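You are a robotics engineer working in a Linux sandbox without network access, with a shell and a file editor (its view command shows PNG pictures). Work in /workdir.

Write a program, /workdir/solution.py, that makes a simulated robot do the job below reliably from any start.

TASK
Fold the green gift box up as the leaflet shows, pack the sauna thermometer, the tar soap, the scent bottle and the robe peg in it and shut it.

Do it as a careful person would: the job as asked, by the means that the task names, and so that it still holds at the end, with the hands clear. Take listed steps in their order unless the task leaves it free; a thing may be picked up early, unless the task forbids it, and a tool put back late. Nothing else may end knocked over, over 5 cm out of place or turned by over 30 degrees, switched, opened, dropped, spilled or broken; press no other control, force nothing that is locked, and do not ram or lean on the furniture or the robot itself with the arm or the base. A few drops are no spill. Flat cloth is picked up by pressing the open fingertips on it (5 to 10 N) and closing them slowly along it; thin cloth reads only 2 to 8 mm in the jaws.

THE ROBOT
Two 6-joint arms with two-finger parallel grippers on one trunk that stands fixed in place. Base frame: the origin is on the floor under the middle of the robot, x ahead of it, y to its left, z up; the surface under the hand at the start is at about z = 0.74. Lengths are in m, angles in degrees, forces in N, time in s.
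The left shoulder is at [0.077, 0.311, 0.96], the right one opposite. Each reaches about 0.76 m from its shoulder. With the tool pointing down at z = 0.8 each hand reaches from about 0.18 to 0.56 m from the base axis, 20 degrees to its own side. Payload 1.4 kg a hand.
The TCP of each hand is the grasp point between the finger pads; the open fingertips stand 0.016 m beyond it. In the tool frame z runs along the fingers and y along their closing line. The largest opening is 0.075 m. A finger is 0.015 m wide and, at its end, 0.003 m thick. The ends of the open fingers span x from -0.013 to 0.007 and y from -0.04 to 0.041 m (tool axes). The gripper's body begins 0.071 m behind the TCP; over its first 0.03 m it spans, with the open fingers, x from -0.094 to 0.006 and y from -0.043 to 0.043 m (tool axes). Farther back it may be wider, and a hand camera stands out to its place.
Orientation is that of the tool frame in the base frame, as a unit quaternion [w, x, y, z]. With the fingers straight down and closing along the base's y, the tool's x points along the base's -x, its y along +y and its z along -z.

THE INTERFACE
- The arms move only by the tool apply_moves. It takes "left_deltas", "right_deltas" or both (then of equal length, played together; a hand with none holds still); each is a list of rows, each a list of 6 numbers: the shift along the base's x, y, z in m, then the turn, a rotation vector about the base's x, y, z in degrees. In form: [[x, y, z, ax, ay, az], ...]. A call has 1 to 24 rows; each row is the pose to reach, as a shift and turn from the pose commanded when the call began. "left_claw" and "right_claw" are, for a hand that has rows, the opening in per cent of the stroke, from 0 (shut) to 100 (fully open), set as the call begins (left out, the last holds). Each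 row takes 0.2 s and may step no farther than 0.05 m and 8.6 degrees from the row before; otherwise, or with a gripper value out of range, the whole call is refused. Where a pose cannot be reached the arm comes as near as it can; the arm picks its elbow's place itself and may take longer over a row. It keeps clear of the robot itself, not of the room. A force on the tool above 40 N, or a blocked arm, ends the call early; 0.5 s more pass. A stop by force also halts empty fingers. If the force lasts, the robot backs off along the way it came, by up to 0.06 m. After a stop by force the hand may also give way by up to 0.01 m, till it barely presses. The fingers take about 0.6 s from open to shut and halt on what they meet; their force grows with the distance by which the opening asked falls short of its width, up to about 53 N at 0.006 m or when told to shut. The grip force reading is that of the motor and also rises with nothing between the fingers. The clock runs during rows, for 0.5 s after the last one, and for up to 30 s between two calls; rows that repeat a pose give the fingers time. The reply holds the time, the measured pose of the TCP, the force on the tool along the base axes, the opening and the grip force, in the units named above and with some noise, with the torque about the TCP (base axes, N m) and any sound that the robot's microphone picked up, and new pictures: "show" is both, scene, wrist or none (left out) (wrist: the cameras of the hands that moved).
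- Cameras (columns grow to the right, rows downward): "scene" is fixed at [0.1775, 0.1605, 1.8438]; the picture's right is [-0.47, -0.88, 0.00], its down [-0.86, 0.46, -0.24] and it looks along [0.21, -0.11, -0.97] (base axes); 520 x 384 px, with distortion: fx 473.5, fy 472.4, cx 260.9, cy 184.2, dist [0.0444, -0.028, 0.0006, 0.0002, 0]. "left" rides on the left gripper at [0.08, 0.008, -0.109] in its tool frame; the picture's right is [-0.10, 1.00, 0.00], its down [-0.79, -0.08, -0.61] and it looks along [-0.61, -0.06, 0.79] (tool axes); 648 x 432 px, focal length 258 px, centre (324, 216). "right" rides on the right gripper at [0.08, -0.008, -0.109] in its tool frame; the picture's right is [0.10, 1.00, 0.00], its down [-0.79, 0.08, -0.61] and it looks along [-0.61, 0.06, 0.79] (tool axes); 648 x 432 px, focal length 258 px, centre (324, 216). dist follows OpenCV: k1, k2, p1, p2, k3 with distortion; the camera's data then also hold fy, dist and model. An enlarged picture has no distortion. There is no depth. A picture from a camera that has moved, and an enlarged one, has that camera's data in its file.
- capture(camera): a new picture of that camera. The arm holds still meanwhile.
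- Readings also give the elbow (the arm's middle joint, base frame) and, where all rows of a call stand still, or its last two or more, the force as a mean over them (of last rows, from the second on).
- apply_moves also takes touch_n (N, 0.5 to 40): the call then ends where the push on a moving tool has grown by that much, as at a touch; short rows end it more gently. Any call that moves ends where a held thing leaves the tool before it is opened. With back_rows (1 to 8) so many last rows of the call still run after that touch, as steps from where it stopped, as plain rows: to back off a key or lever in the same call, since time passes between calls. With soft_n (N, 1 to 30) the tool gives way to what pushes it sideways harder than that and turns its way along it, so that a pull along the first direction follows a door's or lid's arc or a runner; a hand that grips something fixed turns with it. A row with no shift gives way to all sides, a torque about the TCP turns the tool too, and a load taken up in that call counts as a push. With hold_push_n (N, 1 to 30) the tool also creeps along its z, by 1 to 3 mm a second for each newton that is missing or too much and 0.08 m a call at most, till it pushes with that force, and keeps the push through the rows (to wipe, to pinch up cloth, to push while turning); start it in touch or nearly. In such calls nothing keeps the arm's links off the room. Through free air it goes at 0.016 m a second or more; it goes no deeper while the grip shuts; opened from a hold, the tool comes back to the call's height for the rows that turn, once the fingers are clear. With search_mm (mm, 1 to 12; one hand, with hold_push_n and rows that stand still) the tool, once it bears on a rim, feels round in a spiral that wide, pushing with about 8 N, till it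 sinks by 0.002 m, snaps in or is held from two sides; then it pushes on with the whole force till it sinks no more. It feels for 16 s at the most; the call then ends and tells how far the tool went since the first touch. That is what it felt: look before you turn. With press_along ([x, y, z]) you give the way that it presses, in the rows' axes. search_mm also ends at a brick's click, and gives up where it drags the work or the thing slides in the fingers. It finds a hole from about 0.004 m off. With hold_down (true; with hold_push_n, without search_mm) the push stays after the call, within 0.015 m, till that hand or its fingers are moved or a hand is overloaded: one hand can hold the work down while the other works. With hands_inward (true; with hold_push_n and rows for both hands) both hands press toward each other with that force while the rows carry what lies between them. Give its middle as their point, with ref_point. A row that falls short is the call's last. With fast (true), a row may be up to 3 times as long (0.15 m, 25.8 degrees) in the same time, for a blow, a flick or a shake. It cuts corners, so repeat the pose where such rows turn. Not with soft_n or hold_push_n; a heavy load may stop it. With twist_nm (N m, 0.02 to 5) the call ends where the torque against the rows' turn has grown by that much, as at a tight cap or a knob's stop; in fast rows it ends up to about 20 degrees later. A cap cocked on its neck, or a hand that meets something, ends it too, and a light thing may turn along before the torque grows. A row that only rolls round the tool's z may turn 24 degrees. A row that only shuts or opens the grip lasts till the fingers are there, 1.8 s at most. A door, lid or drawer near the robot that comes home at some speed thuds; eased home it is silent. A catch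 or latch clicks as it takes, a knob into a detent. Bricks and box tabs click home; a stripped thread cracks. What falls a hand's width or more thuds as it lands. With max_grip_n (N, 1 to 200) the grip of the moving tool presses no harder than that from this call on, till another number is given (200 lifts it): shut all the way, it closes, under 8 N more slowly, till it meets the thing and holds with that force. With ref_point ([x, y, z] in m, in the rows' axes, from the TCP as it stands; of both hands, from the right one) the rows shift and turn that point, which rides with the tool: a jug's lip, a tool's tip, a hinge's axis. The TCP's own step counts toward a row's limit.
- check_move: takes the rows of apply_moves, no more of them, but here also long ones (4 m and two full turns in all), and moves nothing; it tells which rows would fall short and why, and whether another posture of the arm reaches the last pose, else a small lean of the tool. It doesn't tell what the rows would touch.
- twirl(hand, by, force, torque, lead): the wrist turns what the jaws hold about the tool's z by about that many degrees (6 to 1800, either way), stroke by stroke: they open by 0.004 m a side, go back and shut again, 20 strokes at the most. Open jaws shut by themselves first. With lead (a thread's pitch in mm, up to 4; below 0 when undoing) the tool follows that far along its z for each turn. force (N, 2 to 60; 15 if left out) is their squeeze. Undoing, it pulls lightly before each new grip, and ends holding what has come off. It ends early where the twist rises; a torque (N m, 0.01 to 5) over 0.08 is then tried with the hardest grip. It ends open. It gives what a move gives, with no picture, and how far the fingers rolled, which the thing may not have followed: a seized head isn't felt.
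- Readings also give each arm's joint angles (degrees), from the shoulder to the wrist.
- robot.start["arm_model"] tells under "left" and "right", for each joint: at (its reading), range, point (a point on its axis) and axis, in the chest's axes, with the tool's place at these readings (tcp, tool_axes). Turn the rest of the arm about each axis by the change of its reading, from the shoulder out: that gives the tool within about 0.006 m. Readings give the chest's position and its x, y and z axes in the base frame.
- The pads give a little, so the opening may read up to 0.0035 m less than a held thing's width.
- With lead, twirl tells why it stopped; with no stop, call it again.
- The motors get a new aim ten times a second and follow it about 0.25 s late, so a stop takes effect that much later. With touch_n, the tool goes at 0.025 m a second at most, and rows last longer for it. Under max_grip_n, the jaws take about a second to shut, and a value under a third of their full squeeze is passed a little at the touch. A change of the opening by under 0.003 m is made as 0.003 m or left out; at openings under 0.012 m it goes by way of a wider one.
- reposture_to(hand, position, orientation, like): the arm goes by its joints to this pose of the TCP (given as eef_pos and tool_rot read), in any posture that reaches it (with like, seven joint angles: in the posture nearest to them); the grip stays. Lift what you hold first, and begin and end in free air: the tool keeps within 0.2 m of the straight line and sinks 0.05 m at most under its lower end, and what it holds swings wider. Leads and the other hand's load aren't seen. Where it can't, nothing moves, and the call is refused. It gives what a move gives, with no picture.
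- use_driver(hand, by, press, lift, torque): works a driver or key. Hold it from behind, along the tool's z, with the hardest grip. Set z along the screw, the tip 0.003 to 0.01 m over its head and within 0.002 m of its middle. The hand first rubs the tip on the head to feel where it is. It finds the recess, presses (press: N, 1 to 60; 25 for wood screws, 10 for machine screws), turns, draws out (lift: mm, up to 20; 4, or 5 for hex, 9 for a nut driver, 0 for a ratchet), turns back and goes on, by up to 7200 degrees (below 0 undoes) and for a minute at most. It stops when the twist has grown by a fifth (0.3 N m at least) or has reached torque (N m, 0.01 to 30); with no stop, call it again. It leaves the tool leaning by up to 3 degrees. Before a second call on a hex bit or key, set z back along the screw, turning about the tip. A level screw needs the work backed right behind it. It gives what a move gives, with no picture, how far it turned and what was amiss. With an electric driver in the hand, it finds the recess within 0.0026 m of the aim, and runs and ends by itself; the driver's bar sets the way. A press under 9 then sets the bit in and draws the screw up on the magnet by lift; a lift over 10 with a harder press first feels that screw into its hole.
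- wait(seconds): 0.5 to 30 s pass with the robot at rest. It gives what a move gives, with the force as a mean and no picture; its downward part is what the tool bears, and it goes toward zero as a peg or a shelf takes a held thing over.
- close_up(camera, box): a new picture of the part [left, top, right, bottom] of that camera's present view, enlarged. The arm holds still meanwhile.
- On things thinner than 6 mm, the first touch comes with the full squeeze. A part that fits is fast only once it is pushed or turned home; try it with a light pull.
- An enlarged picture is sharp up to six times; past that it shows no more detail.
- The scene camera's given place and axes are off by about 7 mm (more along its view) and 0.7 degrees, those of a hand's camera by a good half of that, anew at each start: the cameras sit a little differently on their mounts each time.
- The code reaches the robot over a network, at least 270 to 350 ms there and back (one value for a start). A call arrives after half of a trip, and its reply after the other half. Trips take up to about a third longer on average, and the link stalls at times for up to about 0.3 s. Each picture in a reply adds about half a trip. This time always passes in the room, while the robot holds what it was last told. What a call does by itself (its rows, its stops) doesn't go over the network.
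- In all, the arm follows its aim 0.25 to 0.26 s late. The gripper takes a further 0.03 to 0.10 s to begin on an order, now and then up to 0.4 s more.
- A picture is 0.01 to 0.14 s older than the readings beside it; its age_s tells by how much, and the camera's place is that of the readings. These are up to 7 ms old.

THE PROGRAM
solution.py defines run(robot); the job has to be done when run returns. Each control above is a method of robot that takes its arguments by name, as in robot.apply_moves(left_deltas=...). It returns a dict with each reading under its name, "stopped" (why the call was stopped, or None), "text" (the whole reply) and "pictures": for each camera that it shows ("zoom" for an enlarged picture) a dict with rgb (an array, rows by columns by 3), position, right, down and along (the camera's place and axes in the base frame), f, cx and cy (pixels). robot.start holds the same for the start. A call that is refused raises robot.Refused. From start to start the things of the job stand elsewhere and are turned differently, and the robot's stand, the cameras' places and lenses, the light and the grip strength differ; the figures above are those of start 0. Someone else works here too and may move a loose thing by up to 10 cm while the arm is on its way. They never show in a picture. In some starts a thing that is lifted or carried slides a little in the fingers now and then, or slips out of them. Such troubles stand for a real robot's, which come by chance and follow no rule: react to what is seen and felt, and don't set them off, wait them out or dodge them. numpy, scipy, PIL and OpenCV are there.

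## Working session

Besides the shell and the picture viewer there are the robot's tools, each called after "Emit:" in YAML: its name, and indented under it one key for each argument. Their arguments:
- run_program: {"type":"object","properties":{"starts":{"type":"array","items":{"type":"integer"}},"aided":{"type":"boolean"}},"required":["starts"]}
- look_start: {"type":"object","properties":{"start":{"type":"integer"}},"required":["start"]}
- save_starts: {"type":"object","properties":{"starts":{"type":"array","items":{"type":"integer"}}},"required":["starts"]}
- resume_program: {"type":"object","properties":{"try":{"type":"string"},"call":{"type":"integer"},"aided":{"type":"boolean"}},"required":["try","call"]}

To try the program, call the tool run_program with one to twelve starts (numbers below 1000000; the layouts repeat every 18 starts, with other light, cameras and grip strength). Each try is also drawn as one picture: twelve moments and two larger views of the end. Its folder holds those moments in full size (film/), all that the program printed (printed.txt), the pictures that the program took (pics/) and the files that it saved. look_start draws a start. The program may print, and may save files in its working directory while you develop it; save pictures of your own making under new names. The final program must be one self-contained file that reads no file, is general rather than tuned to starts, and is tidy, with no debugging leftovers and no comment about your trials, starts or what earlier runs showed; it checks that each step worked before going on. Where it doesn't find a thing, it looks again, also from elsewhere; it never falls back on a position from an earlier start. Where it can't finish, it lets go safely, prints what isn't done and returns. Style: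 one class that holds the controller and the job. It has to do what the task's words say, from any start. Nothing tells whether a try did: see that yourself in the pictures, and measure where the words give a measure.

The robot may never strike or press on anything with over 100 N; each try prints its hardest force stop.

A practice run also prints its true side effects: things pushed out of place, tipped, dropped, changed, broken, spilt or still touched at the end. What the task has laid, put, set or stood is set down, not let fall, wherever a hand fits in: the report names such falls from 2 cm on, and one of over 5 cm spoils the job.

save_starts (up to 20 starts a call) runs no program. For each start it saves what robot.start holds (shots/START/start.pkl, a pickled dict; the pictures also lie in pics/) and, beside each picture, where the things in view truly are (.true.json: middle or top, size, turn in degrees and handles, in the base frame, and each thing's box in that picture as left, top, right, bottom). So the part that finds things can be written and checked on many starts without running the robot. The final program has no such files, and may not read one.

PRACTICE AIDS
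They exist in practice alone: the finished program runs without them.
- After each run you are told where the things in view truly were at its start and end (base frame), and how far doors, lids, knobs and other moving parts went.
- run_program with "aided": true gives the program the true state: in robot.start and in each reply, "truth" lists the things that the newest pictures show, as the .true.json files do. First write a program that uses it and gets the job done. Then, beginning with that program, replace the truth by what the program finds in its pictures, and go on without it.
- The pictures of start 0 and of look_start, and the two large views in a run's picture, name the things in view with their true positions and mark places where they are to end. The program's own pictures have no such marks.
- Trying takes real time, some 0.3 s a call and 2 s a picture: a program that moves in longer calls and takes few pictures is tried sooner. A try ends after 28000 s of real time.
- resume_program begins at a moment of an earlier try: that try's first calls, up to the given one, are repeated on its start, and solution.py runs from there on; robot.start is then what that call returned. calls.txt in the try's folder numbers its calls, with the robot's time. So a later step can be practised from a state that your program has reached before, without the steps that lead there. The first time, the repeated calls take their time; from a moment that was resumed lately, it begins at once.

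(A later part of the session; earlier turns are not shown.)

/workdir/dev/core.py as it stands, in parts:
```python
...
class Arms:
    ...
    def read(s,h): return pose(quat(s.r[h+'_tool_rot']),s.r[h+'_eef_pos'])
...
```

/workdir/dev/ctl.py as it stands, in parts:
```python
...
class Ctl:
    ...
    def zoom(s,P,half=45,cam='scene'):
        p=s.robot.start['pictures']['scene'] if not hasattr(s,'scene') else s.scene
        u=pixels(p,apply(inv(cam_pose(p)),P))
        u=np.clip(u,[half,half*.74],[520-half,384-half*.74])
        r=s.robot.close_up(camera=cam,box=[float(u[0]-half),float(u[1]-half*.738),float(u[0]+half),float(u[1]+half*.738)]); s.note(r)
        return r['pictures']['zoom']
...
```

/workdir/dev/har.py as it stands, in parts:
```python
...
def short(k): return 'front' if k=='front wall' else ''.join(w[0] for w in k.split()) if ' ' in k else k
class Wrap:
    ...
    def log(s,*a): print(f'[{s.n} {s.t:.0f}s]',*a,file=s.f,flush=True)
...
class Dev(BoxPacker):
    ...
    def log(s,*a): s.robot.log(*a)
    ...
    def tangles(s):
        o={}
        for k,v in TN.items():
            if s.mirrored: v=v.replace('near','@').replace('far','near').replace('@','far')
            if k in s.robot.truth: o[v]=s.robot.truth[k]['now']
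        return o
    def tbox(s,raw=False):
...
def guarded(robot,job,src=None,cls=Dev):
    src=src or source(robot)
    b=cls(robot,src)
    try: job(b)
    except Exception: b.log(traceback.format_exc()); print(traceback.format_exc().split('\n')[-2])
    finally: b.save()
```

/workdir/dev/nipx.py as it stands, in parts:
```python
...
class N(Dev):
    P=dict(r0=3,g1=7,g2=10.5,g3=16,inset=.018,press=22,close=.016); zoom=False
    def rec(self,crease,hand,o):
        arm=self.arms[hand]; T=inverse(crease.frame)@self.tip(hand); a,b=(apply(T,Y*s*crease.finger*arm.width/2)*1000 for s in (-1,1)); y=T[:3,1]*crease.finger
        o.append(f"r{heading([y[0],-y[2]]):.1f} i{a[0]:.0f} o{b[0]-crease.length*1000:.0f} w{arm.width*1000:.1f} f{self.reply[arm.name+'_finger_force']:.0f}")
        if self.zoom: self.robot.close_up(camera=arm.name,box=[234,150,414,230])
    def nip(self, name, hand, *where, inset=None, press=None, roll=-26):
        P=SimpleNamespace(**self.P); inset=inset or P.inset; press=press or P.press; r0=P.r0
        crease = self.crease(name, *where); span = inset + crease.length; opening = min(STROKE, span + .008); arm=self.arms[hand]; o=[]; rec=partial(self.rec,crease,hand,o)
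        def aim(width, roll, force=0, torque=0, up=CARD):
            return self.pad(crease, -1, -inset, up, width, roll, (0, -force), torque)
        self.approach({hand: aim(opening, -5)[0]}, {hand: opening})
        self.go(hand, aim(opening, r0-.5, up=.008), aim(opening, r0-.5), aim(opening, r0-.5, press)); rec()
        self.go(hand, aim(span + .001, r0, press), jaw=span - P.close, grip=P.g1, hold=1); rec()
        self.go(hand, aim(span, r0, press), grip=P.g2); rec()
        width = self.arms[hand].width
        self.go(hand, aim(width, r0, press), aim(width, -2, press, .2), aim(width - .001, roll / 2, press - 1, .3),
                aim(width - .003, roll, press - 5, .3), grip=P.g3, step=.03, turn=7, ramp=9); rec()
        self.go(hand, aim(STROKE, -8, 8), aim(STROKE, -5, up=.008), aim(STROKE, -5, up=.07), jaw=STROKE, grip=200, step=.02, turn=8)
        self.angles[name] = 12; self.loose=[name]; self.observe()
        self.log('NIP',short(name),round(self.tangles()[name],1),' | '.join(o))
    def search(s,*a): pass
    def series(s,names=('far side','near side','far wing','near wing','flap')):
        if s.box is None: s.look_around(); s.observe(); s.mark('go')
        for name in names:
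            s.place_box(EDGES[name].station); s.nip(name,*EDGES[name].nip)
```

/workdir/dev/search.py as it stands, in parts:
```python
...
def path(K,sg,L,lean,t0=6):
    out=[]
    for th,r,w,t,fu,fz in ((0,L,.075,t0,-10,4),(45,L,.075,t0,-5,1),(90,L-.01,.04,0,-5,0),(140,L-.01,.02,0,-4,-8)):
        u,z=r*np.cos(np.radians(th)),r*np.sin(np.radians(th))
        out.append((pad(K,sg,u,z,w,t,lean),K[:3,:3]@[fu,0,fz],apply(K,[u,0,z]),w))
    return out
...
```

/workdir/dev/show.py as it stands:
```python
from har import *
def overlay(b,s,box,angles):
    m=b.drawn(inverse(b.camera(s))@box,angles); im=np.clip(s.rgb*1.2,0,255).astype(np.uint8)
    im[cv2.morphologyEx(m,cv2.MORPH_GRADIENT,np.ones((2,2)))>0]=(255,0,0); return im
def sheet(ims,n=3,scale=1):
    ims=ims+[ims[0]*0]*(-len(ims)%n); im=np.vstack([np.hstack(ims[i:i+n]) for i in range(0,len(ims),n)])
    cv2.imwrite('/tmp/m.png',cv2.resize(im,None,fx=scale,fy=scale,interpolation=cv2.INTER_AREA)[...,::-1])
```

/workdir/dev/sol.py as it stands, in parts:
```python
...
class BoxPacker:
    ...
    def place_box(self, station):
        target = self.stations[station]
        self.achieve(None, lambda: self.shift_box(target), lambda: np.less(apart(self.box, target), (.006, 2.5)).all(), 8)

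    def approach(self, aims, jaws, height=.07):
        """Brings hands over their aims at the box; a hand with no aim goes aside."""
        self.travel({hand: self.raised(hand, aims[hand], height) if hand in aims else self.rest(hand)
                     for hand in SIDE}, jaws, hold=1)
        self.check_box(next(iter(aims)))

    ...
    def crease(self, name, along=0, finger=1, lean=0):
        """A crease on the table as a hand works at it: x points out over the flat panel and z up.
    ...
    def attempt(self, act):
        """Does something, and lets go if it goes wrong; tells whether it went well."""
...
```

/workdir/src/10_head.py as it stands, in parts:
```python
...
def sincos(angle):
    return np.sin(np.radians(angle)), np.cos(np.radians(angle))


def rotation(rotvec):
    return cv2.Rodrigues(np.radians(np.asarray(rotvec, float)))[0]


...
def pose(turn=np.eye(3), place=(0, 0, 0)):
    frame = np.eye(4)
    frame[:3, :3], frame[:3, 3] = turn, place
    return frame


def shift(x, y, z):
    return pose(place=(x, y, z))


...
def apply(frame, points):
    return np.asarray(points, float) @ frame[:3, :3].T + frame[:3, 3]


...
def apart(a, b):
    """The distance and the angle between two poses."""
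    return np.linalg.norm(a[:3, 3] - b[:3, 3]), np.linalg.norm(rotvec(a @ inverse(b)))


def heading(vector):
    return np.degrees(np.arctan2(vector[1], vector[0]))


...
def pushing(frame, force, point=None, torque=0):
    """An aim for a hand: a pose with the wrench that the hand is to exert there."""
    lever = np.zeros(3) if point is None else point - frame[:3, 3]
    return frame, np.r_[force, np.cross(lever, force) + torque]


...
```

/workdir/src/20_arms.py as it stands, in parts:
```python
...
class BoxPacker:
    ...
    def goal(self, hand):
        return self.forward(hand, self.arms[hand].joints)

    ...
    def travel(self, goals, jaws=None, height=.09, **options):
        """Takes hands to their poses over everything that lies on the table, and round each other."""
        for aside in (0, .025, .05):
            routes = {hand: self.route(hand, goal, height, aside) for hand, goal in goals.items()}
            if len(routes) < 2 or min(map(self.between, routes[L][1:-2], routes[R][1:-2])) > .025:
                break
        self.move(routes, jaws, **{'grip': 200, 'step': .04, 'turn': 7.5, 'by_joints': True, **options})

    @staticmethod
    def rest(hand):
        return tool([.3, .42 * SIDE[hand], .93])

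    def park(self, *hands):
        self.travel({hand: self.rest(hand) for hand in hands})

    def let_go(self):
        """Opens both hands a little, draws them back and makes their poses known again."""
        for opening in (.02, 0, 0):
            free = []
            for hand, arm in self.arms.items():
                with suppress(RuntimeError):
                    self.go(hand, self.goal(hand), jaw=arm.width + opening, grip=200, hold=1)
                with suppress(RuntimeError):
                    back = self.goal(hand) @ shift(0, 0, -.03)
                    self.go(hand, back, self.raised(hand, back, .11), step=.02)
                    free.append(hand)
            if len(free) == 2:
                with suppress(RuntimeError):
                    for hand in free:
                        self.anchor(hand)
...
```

Emit:
resume_program:
  try: "106_start12"
  call: 67
  aided: true

```text
start 12: the program ran to its end; ended at 275 s after 52 calls; force stops 0; side effects: none; picture: runs/107_start12/film.png
truly, at the start (base frame, m): green gift box middle [0.404, 0.191, 0.741], turned -172.0 degrees; sauna thermometer middle [0.599, 0.398, 0.752], turned 109.0 degrees; green gift box inside top [0.404, 0.189, 0.743], turned -172.0 degrees; tar soap middle [0.409, 0.433, 0.752], turned -102.0 degrees; scent bottle middle [0.44, -0.223, 0.752], turned 104.0 degrees; robe peg middle [0.558, -0.327, 0.755], turned 171.0 degrees; green gift box right front ear middle [0.265, 0.28, 0.741], turned to -0.0 degrees (shut 90.0, open 0.0); green gift box right side middle [0.28, 0.174, 0.741], turned to 0.0 degrees (shut 90.0, open 0.0); green gift box front wall middle [0.39, 0.295, 0.741], turned to -0.0 degrees (shut 90.0, open 0.0);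 green gift box wall top middle [0.386, 0.323, 0.741], turned to -0.0 degrees (shut 90.0, open 0.0); green gift box inner wall middle [0.383, 0.349, 0.741], turned to -0.0 degrees (shut 90.0, open 0.0); green gift box right back ear middle [0.294, 0.069, 0.741], turned to 0.0 degrees (shut 90.0, open 0.0); green gift box back wall middle [0.419, 0.086, 0.741], turned to -0.0 degrees (shut 90.0, open 0.0); green gift box left front ear middle [0.514, 0.314, 0.741], turned to -0.0 degrees (shut 90.0, open 0.0); green gift box left side middle [0.529, 0.208, 0.741], turned to 0.0 degrees (shut 90.0, open 0.0); green gift box left back ear middle [0.543, 0.103, 0.741], turned to 0.0 degrees (shut 90.0, open 0.0)
truly, at the end (base frame, m): green gift box middle [0.385, 0.025, 0.741], turned -176.0 degrees; sauna thermometer middle [0.599, 0.398, 0.752], turned 109.0 degrees; green gift box inside top [0.385, 0.023, 0.743], turned -176.0 degrees; tar soap middle [0.409, 0.433, 0.752], turned -102.0 degrees; scent bottle middle [0.42, -0.312, 0.752], turned -176.0 degrees; robe peg middle [0.558, -0.327, 0.755], turned 171.0 degrees; green gift box wall top middle [0.376, 0.158, 0.742], turned to -0.1 degrees (shut 90.0, open 0.0); green gift box front wall middle [0.378, 0.13, 0.742], turned to 0.1 degrees (shut 90.0, open 0.0); green gift box inner wall middle [0.375, 0.185, 0.742], turned to 0.1 degrees (shut 90.0, open 0.0); green gift box lid flap middle [0.406, -0.277, 0.742], turned to 0.1 degrees (shut 90.0, open 0.0); green gift box lid middle [0.399, -0.181, 0.741], turned to -0.0 degrees (shut 90.0, open 0.0); green gift box left front ear middle [0.503, 0.14, 0.746], turned to 0.0 degrees (shut 90.0, open 0.0); green gift box right front ear middle [0.253, 0.124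, 0.742], turned to 0.0 degrees (shut 90.0, open 0.0); green gift box left lid wing middle [0.515, -0.176, 0.742], turned to 0.2 degrees (shut 90.0, open 0.0); green gift box right lid wing middle [0.284, -0.192, 0.742], turned to 0.1 degrees (shut 90.0, open 0.0); green gift box back wall middle [0.392, -0.081, 0.741], turned to 0.0 degrees (shut 90.0, open 0.0)
truly, parts that move: green gift box right front ear turns from 90 (shut) to 0 (open) degrees: -0 at the start, -0 to -0 on the way, 0 at the end; green gift box right side turns from 90 (shut) to 0 (open) degrees: 0 at the start, 0 to 0.1 on the way, 0.1 at the end; green gift box front wall turns from 90 (shut) to 0 (open) degrees: -0 at the start, -0.1 to 0.2 on the way, 0.1 at the end; green gift box wall top turns from 90 (shut) to 0 (open) degrees: -0 at the start, -0.1 to 0.2 on the way, -0.1 at the end; green gift box inner wall turns from 90 (shut) to 0 (open) degrees: -0 at the start, -0 to 0.3 on the way, 0.1 at the end; green gift box right back ear turns from 90 (shut) to 0 (open) degrees: 0 at the start, 0 to 0.4 on the way, 0.4 at the end; green gift box back wall turns from 90 (shut) to 0 (open) degrees: -0 at the start, -0 to 0.2 on the way, 0 at the end; green gift box left front ear turns from 90 (shut) to 0 (open) degrees: -0 at the start, -0 to -0 on the way, 0 at the end
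```

```bash
cd /workdir; grep -h "NIP\|TROUBLE\|Error\|MARK go" runs/107*/log.txt | cut -c1-200; cat > tools/zs <<'E'
#!/bin/bash
# zs run [cols] : sheet of the zoom pictures
cd /workdir; tools/py - "$@" <<'P'
import sys,glob,cv2,numpy as np
from show import sheet
F=sorted(glob.glob(f'runs/{sys.argv[1]}*/pics/*zoom.png')); ims=[cv2.imread(f)[...,::-1] for f in F]; print(len(ims),ims[0].shape)
ims=[np.clip(cv2.resize(i,(640,284))*1.3,0,255).astype(np.uint8) for i in ims]; sheet(ims,int(sys.argv[2]) if len(sys.argv)>2 else 2)
P
E
chmod +x tools/zs; tools/zs 107
```

```text
[97 232s] NIP ns 0.1 r2.2 i-17 o9 w74.7 f0 | r2.3 i-17 o7 w72.5 f5 | r2.4 i-15 o3 w67.0 f13 | r-26.5 i-12 o-13 w52.5 f0
[119 273s] NIP fs 10.0 r2.6 i-20 o5 w74.0 f0 | r2.5 i-18 o3 w69.9 f4 | r2.3 i-16 o1 w65.5 f7 | r-26.4 i-13 o-13 w54.4 f0
8 (432, 648, 3)
```

View /tmp/m.png

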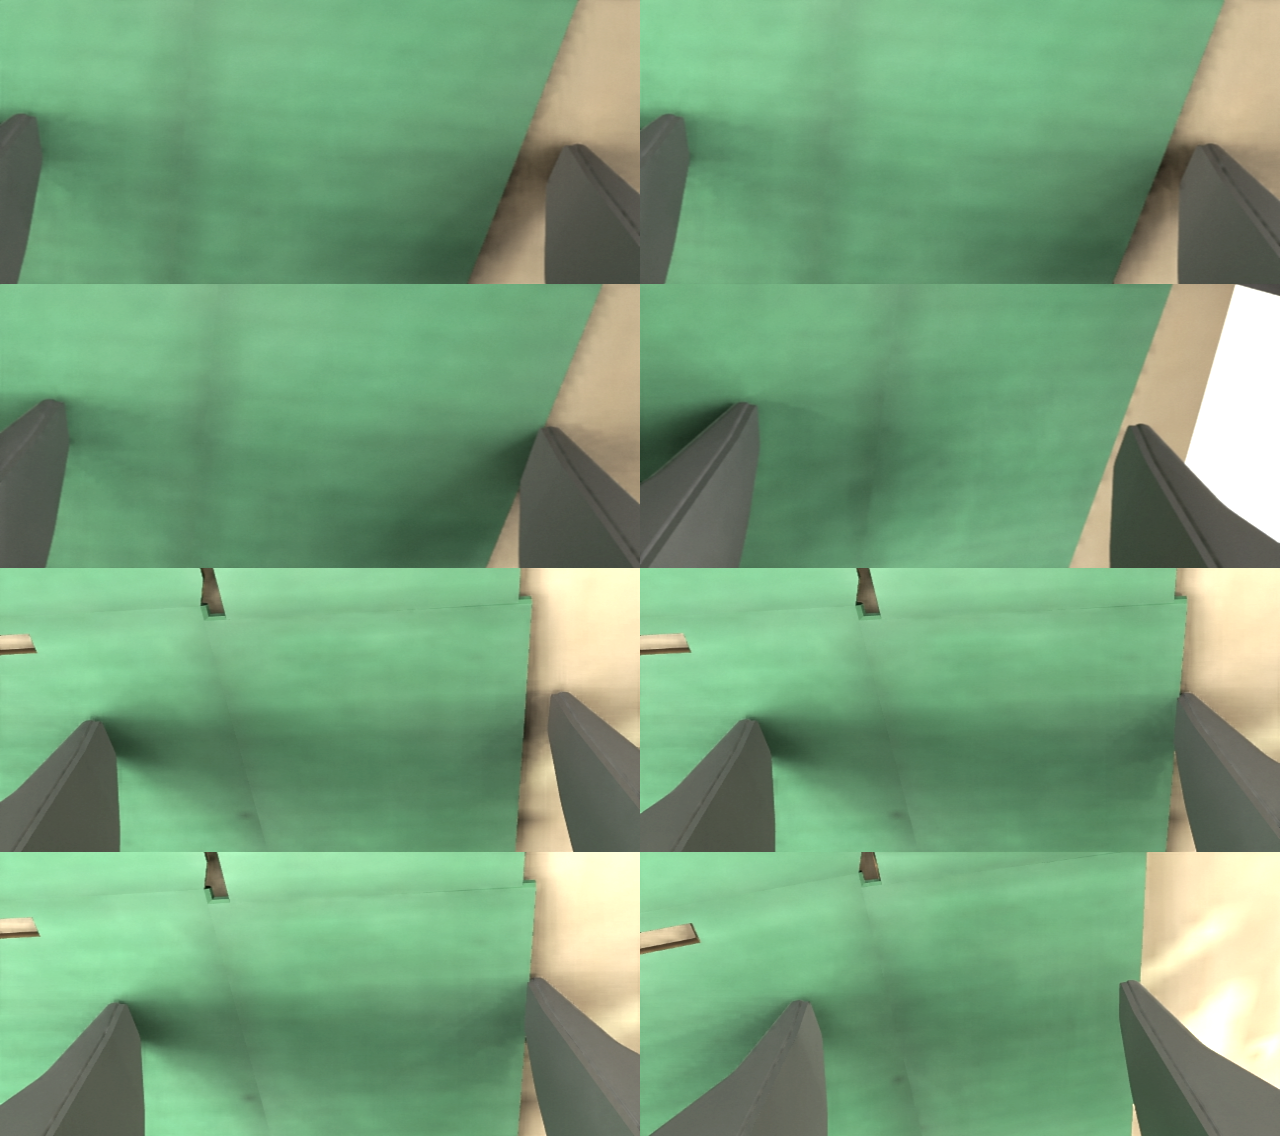

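```bash
cd /workdir; python3 - <<'E'
s=open('dev/nipx.py').read()
s=s.replace("P=dict(r0=3,","P=dict(twist=4,r0=3,")
s=s.replace("        def aim(width, roll, force=0","        crease.twist=-np.sign(crease.lean)*P.twist\n        def aim(width, roll, force=0")
s=s.replace("    def search(s,*a): pass","""    @staticmethod
    def pad(crease, side, out, up, width, roll, force=(0, 0), torque=0):
        turn = rotation(Y * roll) @ rotation(Z*getattr(crease,'twist',0)) @ rotation(X * crease.lean) @ np.stack([Y * crease.finger, X * crease.finger, -Z], 1)
        spot = [out, 0, up + .007 * abs(sincos(crease.lean)[0])]
        frame = crease.frame @ pose(turn, spot) @ shift(0, -side * crease.finger * width / 2, 0)
        return pushing(frame, crease.frame[:3, ::2] @ force, apply(crease.frame, spot), -crease.frame[:3, 1] * torque)
    def variants(s,name,vs,good=9):
        base=dict(s.P)
        for v in vs:
            s.P={**base,**v}; w=list(EDGES[name].nip); w[3]=v.get('lean',w[3]); s.log('NIPV',v)
            s.place_box(EDGES[name].station); s.attempt(lambda:s.nip(name,*w))
            if s.tangles()[name]>good: break
        s.P=base
    def search(s,*a): pass""")
s=s.replace("o.append(f\"r{","o.append(f\"y{heading(y):.1f} r{")
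open('dev/nipx.py','w').write(s)
E
cat > solution.py <<'E'
import sys; sys.path.insert(0,'/workdir/dev')
from nipx import *
def job(b):
    for n in ('near side','near wing','far wing'): b.variants(n,[{},dict(twist=7),dict(lean=0),dict(twist=4,r0=4.5)])
def run(robot): guarded(robot, job, cls=N)
E
```

```text
(no output)
```

Emit:
resume_program:
  try: "106_start12"
  call: 67
  aided: true

```text
start 12: the program ran to its end; ended at 380 s after 90 calls; force stops 0; side effects: none; picture: runs/108_start12/film.png
truly, at the start (base frame, m): green gift box middle [0.404, 0.191, 0.741], turned -172.0 degrees; sauna thermometer middle [0.599, 0.398, 0.752], turned 109.0 degrees; green gift box inside top [0.404, 0.189, 0.743], turned -172.0 degrees; tar soap middle [0.409, 0.433, 0.752], turned -102.0 degrees; scent bottle middle [0.44, -0.223, 0.752], turned 104.0 degrees; robe peg middle [0.558, -0.327, 0.755], turned 171.0 degrees; green gift box right front ear middle [0.265, 0.28, 0.741], turned to -0.0 degrees (shut 90.0, open 0.0); green gift box right side middle [0.28, 0.174, 0.741], turned to 0.0 degrees (shut 90.0, open 0.0); green gift box front wall middle [0.39, 0.295, 0.741], turned to -0.0 degrees (shut 90.0, open 0.0); green gift box wall top middle [0.386, 0.323, 0.741], turned to -0.0 degrees (shut 90.0, open 0.0); green gift box inner wall middle [0.383, 0.349, 0.741], turned to -0.0 degrees (shut 90.0, open 0.0); green gift box right back ear middle [0.294, 0.069, 0.741], turned to 0.0 degrees (shut 90.0, open 0.0); green gift box back wall middle [0.419, 0.086, 0.741], turned to -0.0 degrees (shut 90.0, open 0.0); green gift box left front ear middle [0.514, 0.314, 0.741], turned to -0.0 degrees (shut 90.0, open 0.0);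 green gift box left side middle [0.529, 0.208, 0.741], turned to 0.0 degrees (shut 90.0, open 0.0); green gift box left back ear middle [0.543, 0.103, 0.741], turned to 0.0 degrees (shut 90.0, open 0.0)
truly, at the end (base frame, m): green gift box middle [0.365, 0.193, 0.742], turned -180.0 degrees; sauna thermometer middle [0.599, 0.398, 0.752], turned 109.0 degrees; green gift box inside top [0.365, 0.191, 0.743], turned -180.0 degrees; tar soap middle [0.407, 0.441, 0.752], turned -96.0 degrees; scent bottle middle [0.416, -0.302, 0.752], turned 173.0 degrees; robe peg middle [0.558, -0.327, 0.755], turned 171.0 degrees; green gift box front wall middle [0.364, 0.299, 0.742], turned to 0.0 degrees (shut 90.0, open 0.0); green gift box wall top middle [0.364, 0.326, 0.742], turned to -0.1 degrees (shut 90.0, open 0.0); green gift box lid flap middle [0.366, -0.109, 0.742], turned to 0.1 degrees (shut 90.0, open 0.0); green gift box inner wall middle [0.364, 0.353, 0.742], turned to 0.1 degrees (shut 90.0, open 0.0); green gift box lid middle [0.366, -0.013, 0.741], turned to 0.0 degrees (shut 90.0, open 0.0); green gift box right front ear middle [0.24, 0.3, 0.749], turned to 0.0 degrees (shut 90.0, open 0.0); green gift box right lid wing middle [0.251, -0.017, 0.747], turned to 16.5 degrees (shut 90.0, open 0.0); green gift box left lid wing middle [0.481, -0.016, 0.746], turned to 13.2 degrees (shut 90.0, open 0.0); green gift box left front ear middle [0.49, 0.301, 0.742], turned to 0.3 degrees (shut 90.0, open 0.0); green gift box back wall middle [0.365, 0.087, 0.742], turned to -0.0 degrees (shut 90.0, open 0.0)
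truly, parts that move: green gift box right front ear turns from 90 (shut) to 0 (open) degrees: -0 at the start, -0 to -0 on the way, 0 at the end; green gift box right side turns from 90 (shut) to 0 (open) degrees: 0 at the start, 0 to 41.7 on the way, 16.9 at the end; green gift box front wall turns from 90 (shut) to 0 (open) degrees: -0 at the start, -0.1 to 0.4 on the way, 0 at the end; green gift box wall top turns from 90 (shut) to 0 (open) degrees: -0 at the start, -0.1 to 0.2 on the way, -0.1 at the end; green gift box inner wall turns from 90 (shut) to 0 (open) degrees: -0 at the start, -0 to 0.2 on the way, 0.1 at the end; green gift box right back ear turns from 90 (shut) to 0 (open) degrees: 0 at the start, 0 to 0.2 on the way, 0.2 at the end; green gift box back wall turns from 90 (shut) to 0 (open) degrees: -0 at the start, -0.1 to 0.2 on the way, -0 at the end; green gift box left front ear turns from 90 (shut) to 0 (open) degrees: -0 at the start, -0 to 0.3 on the way, 0.3 at the end
```

```bash
cd /workdir; grep -h "NIP\|TROUBLE\|Error\|MARK go" runs/108*/log.txt | cut -c1-200
```

```text
[67 171s] NIPV {}
[93 230s] NIP ns 2.9 y-3.8 r2.3 i-18 o8 w74.7 f0 | y-4.0 r2.2 i-17 o6 w72.5 f5 | y-3.8 r2.3 i-16 o3 w68.1 f10 | y-3.8 r-26.2 i-12 o-14 w52.2 f0
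[93 230s] NIPV {'twist': 7}
[103 252s] NIP ns 3.7 y-6.9 r2.1 i-17 o8 w74.7 f0 | y-6.9 r2.2 i-17 o7 w72.9 f6 | y-7.1 r2.3 i-16 o4 w69.2 f12 | y-7.3 r-26.6 i-12 o-16 w49.6 f0
[103 252s] NIPV {'lean': 0}
[113 275s] NIP ns 17.0 y0.1 r2.2 i-16 o10 w74.4 f0 | y0.1 r2.3 i-15 o5 w68.8 f5 | y0.0 r2.3 i-15 o4 w67.3 f13 | y0.1 r-27.2 i-11 o-7 w58.8 f3
[113 275s] NIPV {}
[139 338s] NIP nw 16.5 y-4.0 r2.3 i-16 o10 w65.9 f0 | y-4.0 r2.4 i-16 o6 w62.9 f5 | y-3.9 r2.6 i-15 o4 w58.8 f10 | y-4.5 r-27.4 i-10 o-6 w49.6 f6
[139 338s] NIPV {}
[157 378s] NIP fw 13.2 y3.8 r2.4 i-21 o4 w65.5 f0 | y3.7 r2.5 i-19 o2 w61.4 f16 | y3.8 r2.1 i-16 o3 w59.6 f12 | y5.0 r-26.1 i-16 o-11 w49.6 f0
```

```bash
cd /workdir; cat >> dev/nipx.py <<'E'
    def trial(self,name,**v):
        P=SimpleNamespace(**{**dict(twist=0,r0=3,g1=7,g2=10.5,g3=16,inset=.018,press=22,close=.016,bias=0,end=-6.5,pre=1,gap=.008,tq=.2,lean=EDGES[name].nip[3],finger=EDGES[name].nip[2],along=EDGES[name].nip[1],hand=EDGES[name].nip[0]),**v})
        hand=P.hand; arm=self.arms[hand]; self.box=self.tbox(); crease=self.crease(name,P.along,P.finger,P.lean); crease.twist=-np.sign(P.lean)*P.twist
        span=P.inset+crease.length; opening=min(STROKE,span+P.gap); press=P.press; r0=P.r0
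        def aim(width, roll, force=0, torque=0, up=CARD, bias=0, out=-P.inset):
            return self.pad(crease, -1, out, up, width, roll, (-bias, -force), torque)
        if apart(self.goal(hand),aim(opening,0)[0])[0]>.05: self.approach({hand: aim(opening, -5)[0]}, {hand: opening})
        self.go(hand, aim(opening, r0-.5, up=.012),aim(opening, r0-.5, up=.008), aim(opening, r0-.5), aim(opening, r0-.5, press),jaw=opening,grip=200); a0=self.tangles()[name]
        self.go(hand, aim(span + .001, r0, press), jaw=span - P.close, grip=P.g1, hold=1)
        if P.g2: self.go(hand, aim(span, r0, press,bias=P.bias), grip=P.g2)
        width = arm.width; f=self.reply[arm.name+'_finger_force']
        self.go(hand, *[aim(width, r0, press,bias=P.bias)]*P.pre, aim(width, -2, press, P.tq,bias=P.bias), aim(width, P.end, press, P.tq+.1,bias=P.bias), grip=P.g3, step=.03, turn=7, ramp=9)
        a=self.tangles()[name]; w2=arm.width
        self.go(hand, aim(STROKE, -5, 8), aim(STROKE, -5, up=.008), aim(STROKE, -5, up=.02), jaw=STROKE, grip=200, step=.02, turn=8)
        if self.tangles()[name]>.7:
            e=lambda **k:self.pad(crease,1,crease.length-.012,k.get('up',CARD),STROKE,8,(0,-k.get('f',0)))
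            self.go(hand,e(up=.025),e(),e(f=8),e(f=8),e(),e(up=.02),step=.02)
        return f'{a:4.1f}({a0:.0f} {(width-span)*1000:+.0f} {(w2-span)*1000:+.0f} f{f:.0f})'
    def trials(s,name,vs,n=2):
        s.place_box(EDGES[name].station)
        for v in vs:
            o=[]
            for _ in range(n):
                if not s.attempt(lambda:o.append(s.trial(name,**v))): o.append('X')
            s.log('NIPT',short(name),str(v).replace("'",'').ljust(34),*o)
E
cat > solution.py <<'E'
import sys; sys.path.insert(0,'/workdir/dev')
from nipx import *
def job(b):
    b.trials('near side',[{},dict(lean=0),dict(twist=4),dict(bias=4),dict(g3=13),dict(g3=None),dict(g3=13,bias=4),dict(r0=2),dict(r0=4),dict(pre=0),dict(pre=3),dict(g3=20),dict(tq=.5),dict(press=25),dict(inset=.010),dict(lean=-4),dict(lean=3),{}],3)
def run(robot): guarded(robot, job, cls=N)
E
```

```text
(no output)
```

Emit:
resume_program:
  try: "106_start12"
  call: 67
  aided: true

```text
start 12: the program ran to its end; ended at 1221 s after 651 calls; force stops 0; side effects: none; picture: runs/109_start12/film.png
truly, at the start (base frame, m): green gift box middle [0.404, 0.191, 0.741], turned -172.0 degrees; sauna thermometer middle [0.599, 0.398, 0.752], turned 109.0 degrees; green gift box inside top [0.404, 0.189, 0.743], turned -172.0 degrees; tar soap middle [0.409, 0.433, 0.752], turned -102.0 degrees; scent bottle middle [0.44, -0.223, 0.752], turned 104.0 degrees; robe peg middle [0.558, -0.327, 0.755], turned 171.0 degrees; green gift box right front ear middle [0.265, 0.28, 0.741], turned to -0.0 degrees (shut 90.0, open 0.0); green gift box right side middle [0.28, 0.174, 0.741], turned to 0.0 degrees (shut 90.0, open 0.0); green gift box front wall middle [0.39, 0.295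, 0.741], turned to -0.0 degrees (shut 90.0, open 0.0); green gift box wall top middle [0.386, 0.323, 0.741], turned to -0.0 degrees (shut 90.0, open 0.0); green gift box inner wall middle [0.383, 0.349, 0.741], turned to -0.0 degrees (shut 90.0, open 0.0); green gift box right back ear middle [0.294, 0.069, 0.741], turned to 0.0 degrees (shut 90.0, open 0.0); green gift box back wall middle [0.419, 0.086, 0.741], turned to -0.0 degrees (shut 90.0, open 0.0); green gift box left front ear middle [0.514, 0.314, 0.741], turned to -0.0 degrees (shut 90.0, open 0.0); green gift box left side middle [0.529, 0.208, 0.741], turned to 0.0 degrees (shut 90.0, open 0.0); green gift box left back ear middle [0.543, 0.103, 0.741], turned to 0.0 degrees (shut 90.0, open 0.0)
truly, at the end (base frame, m): green gift box middle [0.369, 0.045, 0.741], turned 174.0 degrees; sauna thermometer middle [0.599, 0.398, 0.752], turned 109.0 degrees; green gift box inside top [0.369, 0.043, 0.743], turned 174.0 degrees; tar soap middle [0.409, 0.433, 0.752], turned -102.0 degrees; scent bottle middle [0.417, -0.302, 0.752], turned 173.0 degrees; robe peg middle [0.558, -0.327, 0.755], turned 171.0 degrees; green gift box right side middle [0.244, 0.059, 0.742], turned to 0.1 degrees (shut 90.0, open 0.0); green gift box right back ear middle [0.233, -0.046, 0.742], turned to 0.5 degrees (shut 90.0, open 0.0); green gift box right front ear middle [0.256, 0.166, 0.742], turned to -0.0 degrees (shut 90.0, open 0.0); green gift box back wall middle [0.357, -0.06, 0.742], turned to 0.0 degrees (shut 90.0, open 0.0); green gift box right lid wing middle [0.231, -0.15, 0.742], turned to 0.1 degrees (shut 90.0, open 0.0); green gift box front wall middle [0.381, 0.15, 0.742], turned to 0.3 degrees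 (shut 90.0, open 0.0); green gift box wall top middle [0.384, 0.177, 0.742], turned to -0.1 degrees (shut 90.0, open 0.0); green gift box lid middle [0.346, -0.16, 0.742], turned to -0.0 degrees (shut 90.0, open 0.0); green gift box inner wall middle [0.387, 0.204, 0.742], turned to 0.1 degrees (shut 90.0, open 0.0); green gift box left side middle [0.494, 0.031, 0.742], turned to 0.2 degrees (shut 90.0, open 0.0)
truly, parts that move: green gift box right front ear turns from 90 (shut) to 0 (open) degrees: -0 at the start, -0 to 0.1 on the way, -0 at the end; green gift box right side turns from 90 (shut) to 0 (open) degrees: 0 at the start, 0 to 15 on the way, 0.1 at the end; green gift box front wall turns from 90 (shut) to 0 (open) degrees: -0 at the start, -0.1 to 0.6 on the way, 0.3 at the end; green gift box wall top turns from 90 (shut) to 0 (open) degrees: -0 at the start, -0.1 to 0.2 on the way, -0.1 at the end; green gift box inner wall turns from 90 (shut) to 0 (open) degrees: -0 at the start, -0 to 0.2 on the way, 0.1 at the end; green gift box right back ear turns from 90 (shut) to 0 (open) degrees: 0 at the start, 0 to 0.8 on the way, 0.5 at the end; green gift box back wall turns from 90 (shut) to 0 (open) degrees: -0 at the start, -0.1 to 0.2 on the way, 0 at the end; green gift box left front ear turns from 90 (shut) to 0 (open) degrees: -0 at the start, -0 to 0.3 on the way, 0.2 at the end
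```

```bash
cd /workdir; grep -h "NIP\|TROUBLE\|Error\|MARK go" runs/109*/log.txt | cut -d' ' -f4- | cut -c1-200
```

```text
ns {}                                  0.1(0 +1 -12 f10)  0.2(0 -2 -15 f14)  0.1(0 +1 -4 f12)
ns {lean: 0}                          13.9(0 +1 -0 f9) 13.7(0 +0 -1 f11) 13.8(0 +2 +1 f9)
ns {twist: 4}                         13.2(0 +2 +1 f10) 13.3(0 +2 +1 f12) 13.2(0 +2 +1 f8)
a hand fell short of its pose | attempt:1709><lambda>:65>trial:49>go:562>move:536>send:76>send:559
ns {bias: 4}                           0.7(0 +5 -12 f11) 11.9(1 +2 +2 f11) X
a hand fell short of its pose | attempt:1709><lambda>:65>trial:49>go:562>move:536>send:76>send:559
a hand fell short of its pose | attempt:1709><lambda>:65>trial:49>go:562>move:536>send:76>send:559
ns {g3: 13}                           X X  0.5(0 +3 -12 f11)
a hand fell short of its pose | attempt:1709><lambda>:65>trial:49>go:562>move:536>send:76>send:559
a hand fell short of its pose | attempt:1709><lambda>:65>trial:49>go:562>move:536>send:76>send:559
a hand fell short of its pose | attempt:1709><lambda>:65>trial:49>go:562>move:536>send:76>send:559
ns {g3: None}                         X X X
a hand fell short of its pose | attempt:1709><lambda>:65>trial:49>go:562>move:536>send:76>send:559
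a hand fell short of its pose | attempt:1709><lambda>:65>trial:49>go:562>move:536>send:76>send:559
a hand fell short of its pose | attempt:1709><lambda>:65>trial:49>go:562>move:536>send:76>send:559
ns {g3: 13, bias: 4}                  X X X
a hand fell short of its pose | attempt:1709><lambda>:65>trial:49>go:562>move:536>send:76>send:559
a hand fell short of its pose | attempt:1709><lambda>:65>trial:49>go:562>move:536>send:76>send:559
a hand fell short of its pose | attempt:1709><lambda>:65>trial:49>go:562>move:536>send:76>send:559
ns {r0: 2}                            X X X
a hand fell short of its pose | attempt:1709><lambda>:65>trial:49>go:562>move:536>send:76>send:559
a hand fell short of its pose | attempt:1709><lambda>:65>trial:49>go:562>move:536>send:76>send:559
a hand fell short of its pose | attempt:1709><lambda>:65>trial:49>go:562>move:536>send:76>send:559
ns {r0: 4}                            X X X
a hand fell short of its pose | attempt:1709><lambda>:65>trial:49>go:562>move:536>send:76>send:559
a hand fell short of its pose | attempt:1709><lambda>:65>trial:49>go:562>move:536>send:76>send:559
ns {pre: 0}                           15.0(0 -1 -1 f14) X X
a hand fell short of its pose | attempt:1709><lambda>:65>trial:49>go:562>move:536>send:76>send:559
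a hand fell short of its pose | attempt:1709><lambda>:65>trial:49>go:562>move:536>send:76>send:559
a hand fell short of its pose | attempt:1709><lambda>:65>trial:49>go:562>move:536>send:76>send:559
ns {pre: 3}                           X X X
a hand fell short of its pose | attempt:1709><lambda>:65>trial:49>go:562>move:536>send:76>send:559
a hand fell short of its pose | attempt:1709><lambda>:65>trial:49>go:562>move:536>send:76>send:559
a hand fell short of its pose | attempt:1709><lambda>:65>trial:49>go:562>move:536>send:76>send:559
ns {g3: 20}                           X X X
a hand fell short of its pose | attempt:1709><lambda>:65>trial:49>go:562>move:536>send:76>send:559
a hand fell short of its pose | attempt:1709><lambda>:65>trial:49>go:562>move:536>send:76>send:559
a hand fell short of its pose | attempt:1709><lambda>:65>trial:49>go:562>move:536>send:76>send:559
ns {tq: 0.5}                          X X X
a hand fell short of its pose | attempt:1709><lambda>:65>trial:49>go:562>move:536>send:76>send:559
a hand fell short of its pose | attempt:1709><lambda>:65>trial:49>go:562>move:536>send:76>send:559
a hand fell short of its pose | attempt:1709><lambda>:65>trial:49>go:562>move:536>send:76>send:559
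ns {press: 25}                        X X X
a hand fell short of its pose | attempt:1709><lambda>:65>trial:49>go:562>move:536>send:76>send:559
a hand fell short of its pose | attempt:1709><lambda>:65>trial:49>go:562>move:536>send:76>send:559
a hand fell short of its pose | attempt:1709><lambda>:65>trial:49>go:562>move:536>send:76>send:559
ns {inset: 0.01}                      X X X
stopped in row 6 (right hand): the arm was blocked (hand on something outside); the commanded pose is now the measured one | attempt:1709><lambda>:65>trial:49>go:562>move:536>send:76>send:559
a hand fell short of its pose | attempt:1709><lambda>:65>trial:49>go:562>move:536>send:76>send:559
a hand fell short of its pose | attempt:1709><lambda>:65>trial:49>go:562>move:536>send:76>send:559
ns {lean: -4}                         X X X
a hand fell short of its pose | attempt:1709><lambda>:65>trial:49>go:562>move:536>send:76>send:559
a hand fell short of its pose | attempt:1709><lambda>:65>trial:49>go:562>move:536>send:76>send:559
a hand fell short of its pose | attempt:1709><lambda>:65>trial:49>go:562>move:536>send:76>send:559
ns {lean: 3}                          X X X
a hand fell short of its pose | attempt:1709><lambda>:65>trial:49>go:562>move:536>send:76>send:559
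a hand fell short of its pose | attempt:1709><lambda>:65>trial:49>go:562>move:536>send:76>send:559
a hand fell short of its pose | attempt:1709><lambda>:65>trial:49>go:562>move:536>send:76>send:559
ns {}                                 X X X
```

```bash
cd /workdir; python3 - <<'E'
s=open('dev/nipx.py').read()
s=s.replace("""        s.place_box(EDGES[name].station)
        for v in vs:
            o=[]
""","""        for v in vs:
            o=[]; s.box=s.tbox()
            if apart(s.box,s.stations[EDGES[name].station])[0]>.009: s.place_box(EDGES[name].station)
""")
open('dev/nipx.py','w').write(s)
E
cat > solution.py <<'E'
import sys; sys.path.insert(0,'/workdir/dev')
from nipx import *
def job(b):
    b.stations['near side']=shift(.016,0,0)@b.stations['near side']
    b.trials('near side',[{},dict(lean=3),dict(lean=-3),dict(bias=4),dict(g3=13),dict(g3=None),dict(r0=2),dict(r0=4.2),dict(pre=0),dict(pre=3),dict(g3=20),dict(tq=.5),dict(press=19),dict(inset=.010),dict(twist=2),dict(lean=0,twist=0,r0=2),{}],3)
def run(robot): guarded(robot, job, cls=N)
E
```

```text
(no output)
```

Emit:
resume_program:
  try: "106_start12"
  call: 67
  aided: true

```text
start 12: the program ran to its end; ended at 1071 s after 457 calls; force stops 1, the hardest at 40 N; side effects: none; picture: runs/110_start12/film.png
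truly, at the start (base frame, m): green gift box middle [0.404, 0.191, 0.741], turned -172.0 degrees; sauna thermometer middle [0.599, 0.398, 0.752], turned 109.0 degrees; green gift box inside top [0.404, 0.189, 0.743], turned -172.0 degrees; tar soap middle [0.409, 0.433, 0.752], turned -102.0 degrees; scent bottle middle [0.44, -0.223, 0.752], turned 104.0 degrees; robe peg middle [0.558, -0.327, 0.755], turned 171.0 degrees; green gift box right front ear middle [0.265, 0.28, 0.741], turned to -0.0 degrees (shut 90.0, open 0.0); green gift box right side middle [0.28, 0.174, 0.741], turned to 0.0 degrees (shut 90.0, open 0.0); green gift box front wall middle [0.39, 0.295, 0.741], turned to -0.0 degrees (shut 90.0, open 0.0); green gift box wall top middle [0.386, 0.323, 0.741], turned to -0.0 degrees (shut 90.0, open 0.0); green gift box inner wall middle [0.383, 0.349, 0.741], turned to -0.0 degrees (shut 90.0, open 0.0); green gift box right back ear middle [0.294, 0.069, 0.741], turned to 0.0 degrees (shut 90.0, open 0.0); green gift box back wall middle [0.419, 0.086, 0.741], turned to -0.0 degrees (shut 90.0, open 0.0); green gift box left front ear middle [0.514, 0.314, 0.741], turned to -0.0 degrees (shut 90.0, open 0.0); green gift box left side middle [0.529, 0.208, 0.741], turned to 0.0 degrees (shut 90.0, open 0.0); green gift box left back ear middle [0.543, 0.103, 0.741], turned to 0.0 degrees (shut 90.0, open 0.0)
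truly, at the end (base frame, m): green gift box middle [0.396, 0.044, 0.741], turned 173.0 degrees; sauna thermometer middle [0.599, 0.398, 0.752], turned 109.0 degrees; green gift box inside top [0.396, 0.042, 0.743], turned 173.0 degrees; tar soap middle [0.409, 0.433, 0.752], turned -102.0 degrees; scent bottle middle [0.42, -0.304, 0.752], turned 172.0 degrees; robe peg middle [0.558, -0.327, 0.755], turned 171.0 degrees; green gift box right side middle [0.272, 0.059, 0.742], turned to 0.1 degrees (shut 90.0, open 0.0); green gift box right back ear middle [0.259, -0.045, 0.742], turned to 0.6 degrees (shut 90.0, open 0.0); green gift box back wall middle [0.383, -0.061, 0.742], turned to 0.1 degrees (shut 90.0, open 0.0); green gift box right front ear middle [0.285, 0.166, 0.742], turned to 0.3 degrees (shut 90.0, open 0.0); green gift box right lid wing middle [0.256, -0.15, 0.742], turned to 0.1 degrees (shut 90.0, open 0.0); green gift box front wall middle [0.409, 0.149, 0.742], turned to 0.2 degrees (shut 90.0, open 0.0); green gift box wall top middle [0.412, 0.176, 0.742], turned to -0.1 degrees (shut 90.0, open 0.0); green gift box lid middle [0.371, -0.161, 0.742], turned to -0.1 degrees (shut 90.0, open 0.0); green gift box inner wall middle [0.416, 0.203, 0.742], turned to 0.1 degrees (shut 90.0, open 0.0); green gift box left side middle [0.521, 0.029, 0.742], turned to 0.2 degrees (shut 90.0, open 0.0)
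truly, parts that move: green gift box right front ear turns from 90 (shut) to 0 (open) degrees: -0 at the start, -0 to 0.3 on the way, 0.3 at the end; green gift box right side turns from 90 (shut) to 0 (open) degrees: 0 at the start, 0 to 13.9 on the way, 0.1 at the end; green gift box front wall turns from 90 (shut) to 0 (open) degrees: -0 at the start, -0.1 to 0.4 on the way, 0.2 at the end; green gift box wall top turns from 90 (shut) to 0 (open) degrees: -0 at the start, -0.2 to -0 on the way, -0.1 at the end; green gift box inner wall turns from 90 (shut) to 0 (open) degrees: -0 at the start, -0 to 0.3 on the way, 0.1 at the end; green gift box right back ear turns from 90 (shut) to 0 (open) degrees: 0 at the start, 0 to 0.6 on the way, 0.6 at the end; green gift box back wall turns from 90 (shut) to 0 (open) degrees: -0 at the start, -0.1 to 0.2 on the way, 0.1 at the end; green gift box left front ear turns from 90 (shut) to 0 (open) degrees: -0 at the start, -0 to 0.3 on the way, 0.2 at the end
```

```bash
cd /workdir; grep -h "NIP" runs/110*/log.txt | cut -d' ' -f4- | cut -c1-200;  grep -c TROUBLE runs/110*/log.txt
```

```text
ns {}                                  0.3(0 +1 -16 f13)  0.1(0 +1 -15 f10)  0.1(0 -5 -12 f16)
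ns {lean: 3}                          13.9(0 -1 -1 f17) 13.6(0 +1 +0 f11) 13.7(0 +1 +0 f13)
ns {lean: -3}                         13.2(0 +1 +1 f15) 13.7(0 +0 -1 f10) 13.8(0 +1 -1 f9)
ns {bias: 4}                          12.2(0 +1 -1 f8) 12.4(0 +1 -1 f9) 11.8(0 +1 +1 f14)
ns {g3: 13}                            0.4(0 +2 -14 f9)  0.5(0 +1 -14 f11)  0.2(0 -1 -14 f15)
ns {g3: None}                          0.4(0 +1 -15 f14)  0.3(0 +1 -14 f13)  0.4(0 +2 -16 f9)
ns {r0: 2}                             0.1(0 +1 -15 f10) 12.3(0 +1 -1 f10) X
ns {r0: 4.2}                           0.1(0 -0 -9 f11)  0.1(0 +1 -12 f9)  0.1(0 +1 -14 f8)
ns {pre: 0}                            0.1(0 +1 -16 f6)  0.1(0 +2 -15 f8)  0.1(0 +1 -15 f14)
ns {pre: 3}                           12.5(0 +1 -1 f6)  0.1(0 -3 -16 f14)  0.1(0 -2 -15 f15)
ns {g3: 20}                            0.1(0 +1 -7 f7)  0.1(0 -1 -9 f15)  0.2(0 +1 -9 f13)
ns {tq: 0.5}                           0.2(0 +1 -16 f14)  0.2(0 +0 -13 f13)  0.2(0 +0 -15 f14)
ns {press: 19}                         0.2(0 -0 -15 f11)  0.1(0 +1 -15 f9)  0.1(0 +1 -15 f12)
ns {inset: 0.01}                      12.6(0 +2 +0 f8) 12.2(0 +1 +1 f14) 12.2(0 +1 -0 f11)
ns {twist: 2}                         13.0(0 +2 +2 f12) 13.6(0 +1 -0 f7) 13.2(0 +2 +1 f9)
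ns {lean: 0, twist: 0, r0: 2}         13.0(0 +1 +0 f11) 12.8(0 +1 -0 f12) 12.7(0 +1 +1 f9)
ns {}                                  0.1(0 +1 -14 f7)  0.2(0 -1 -16 f16)  0.1(0 +2 -12 f11)
1
```

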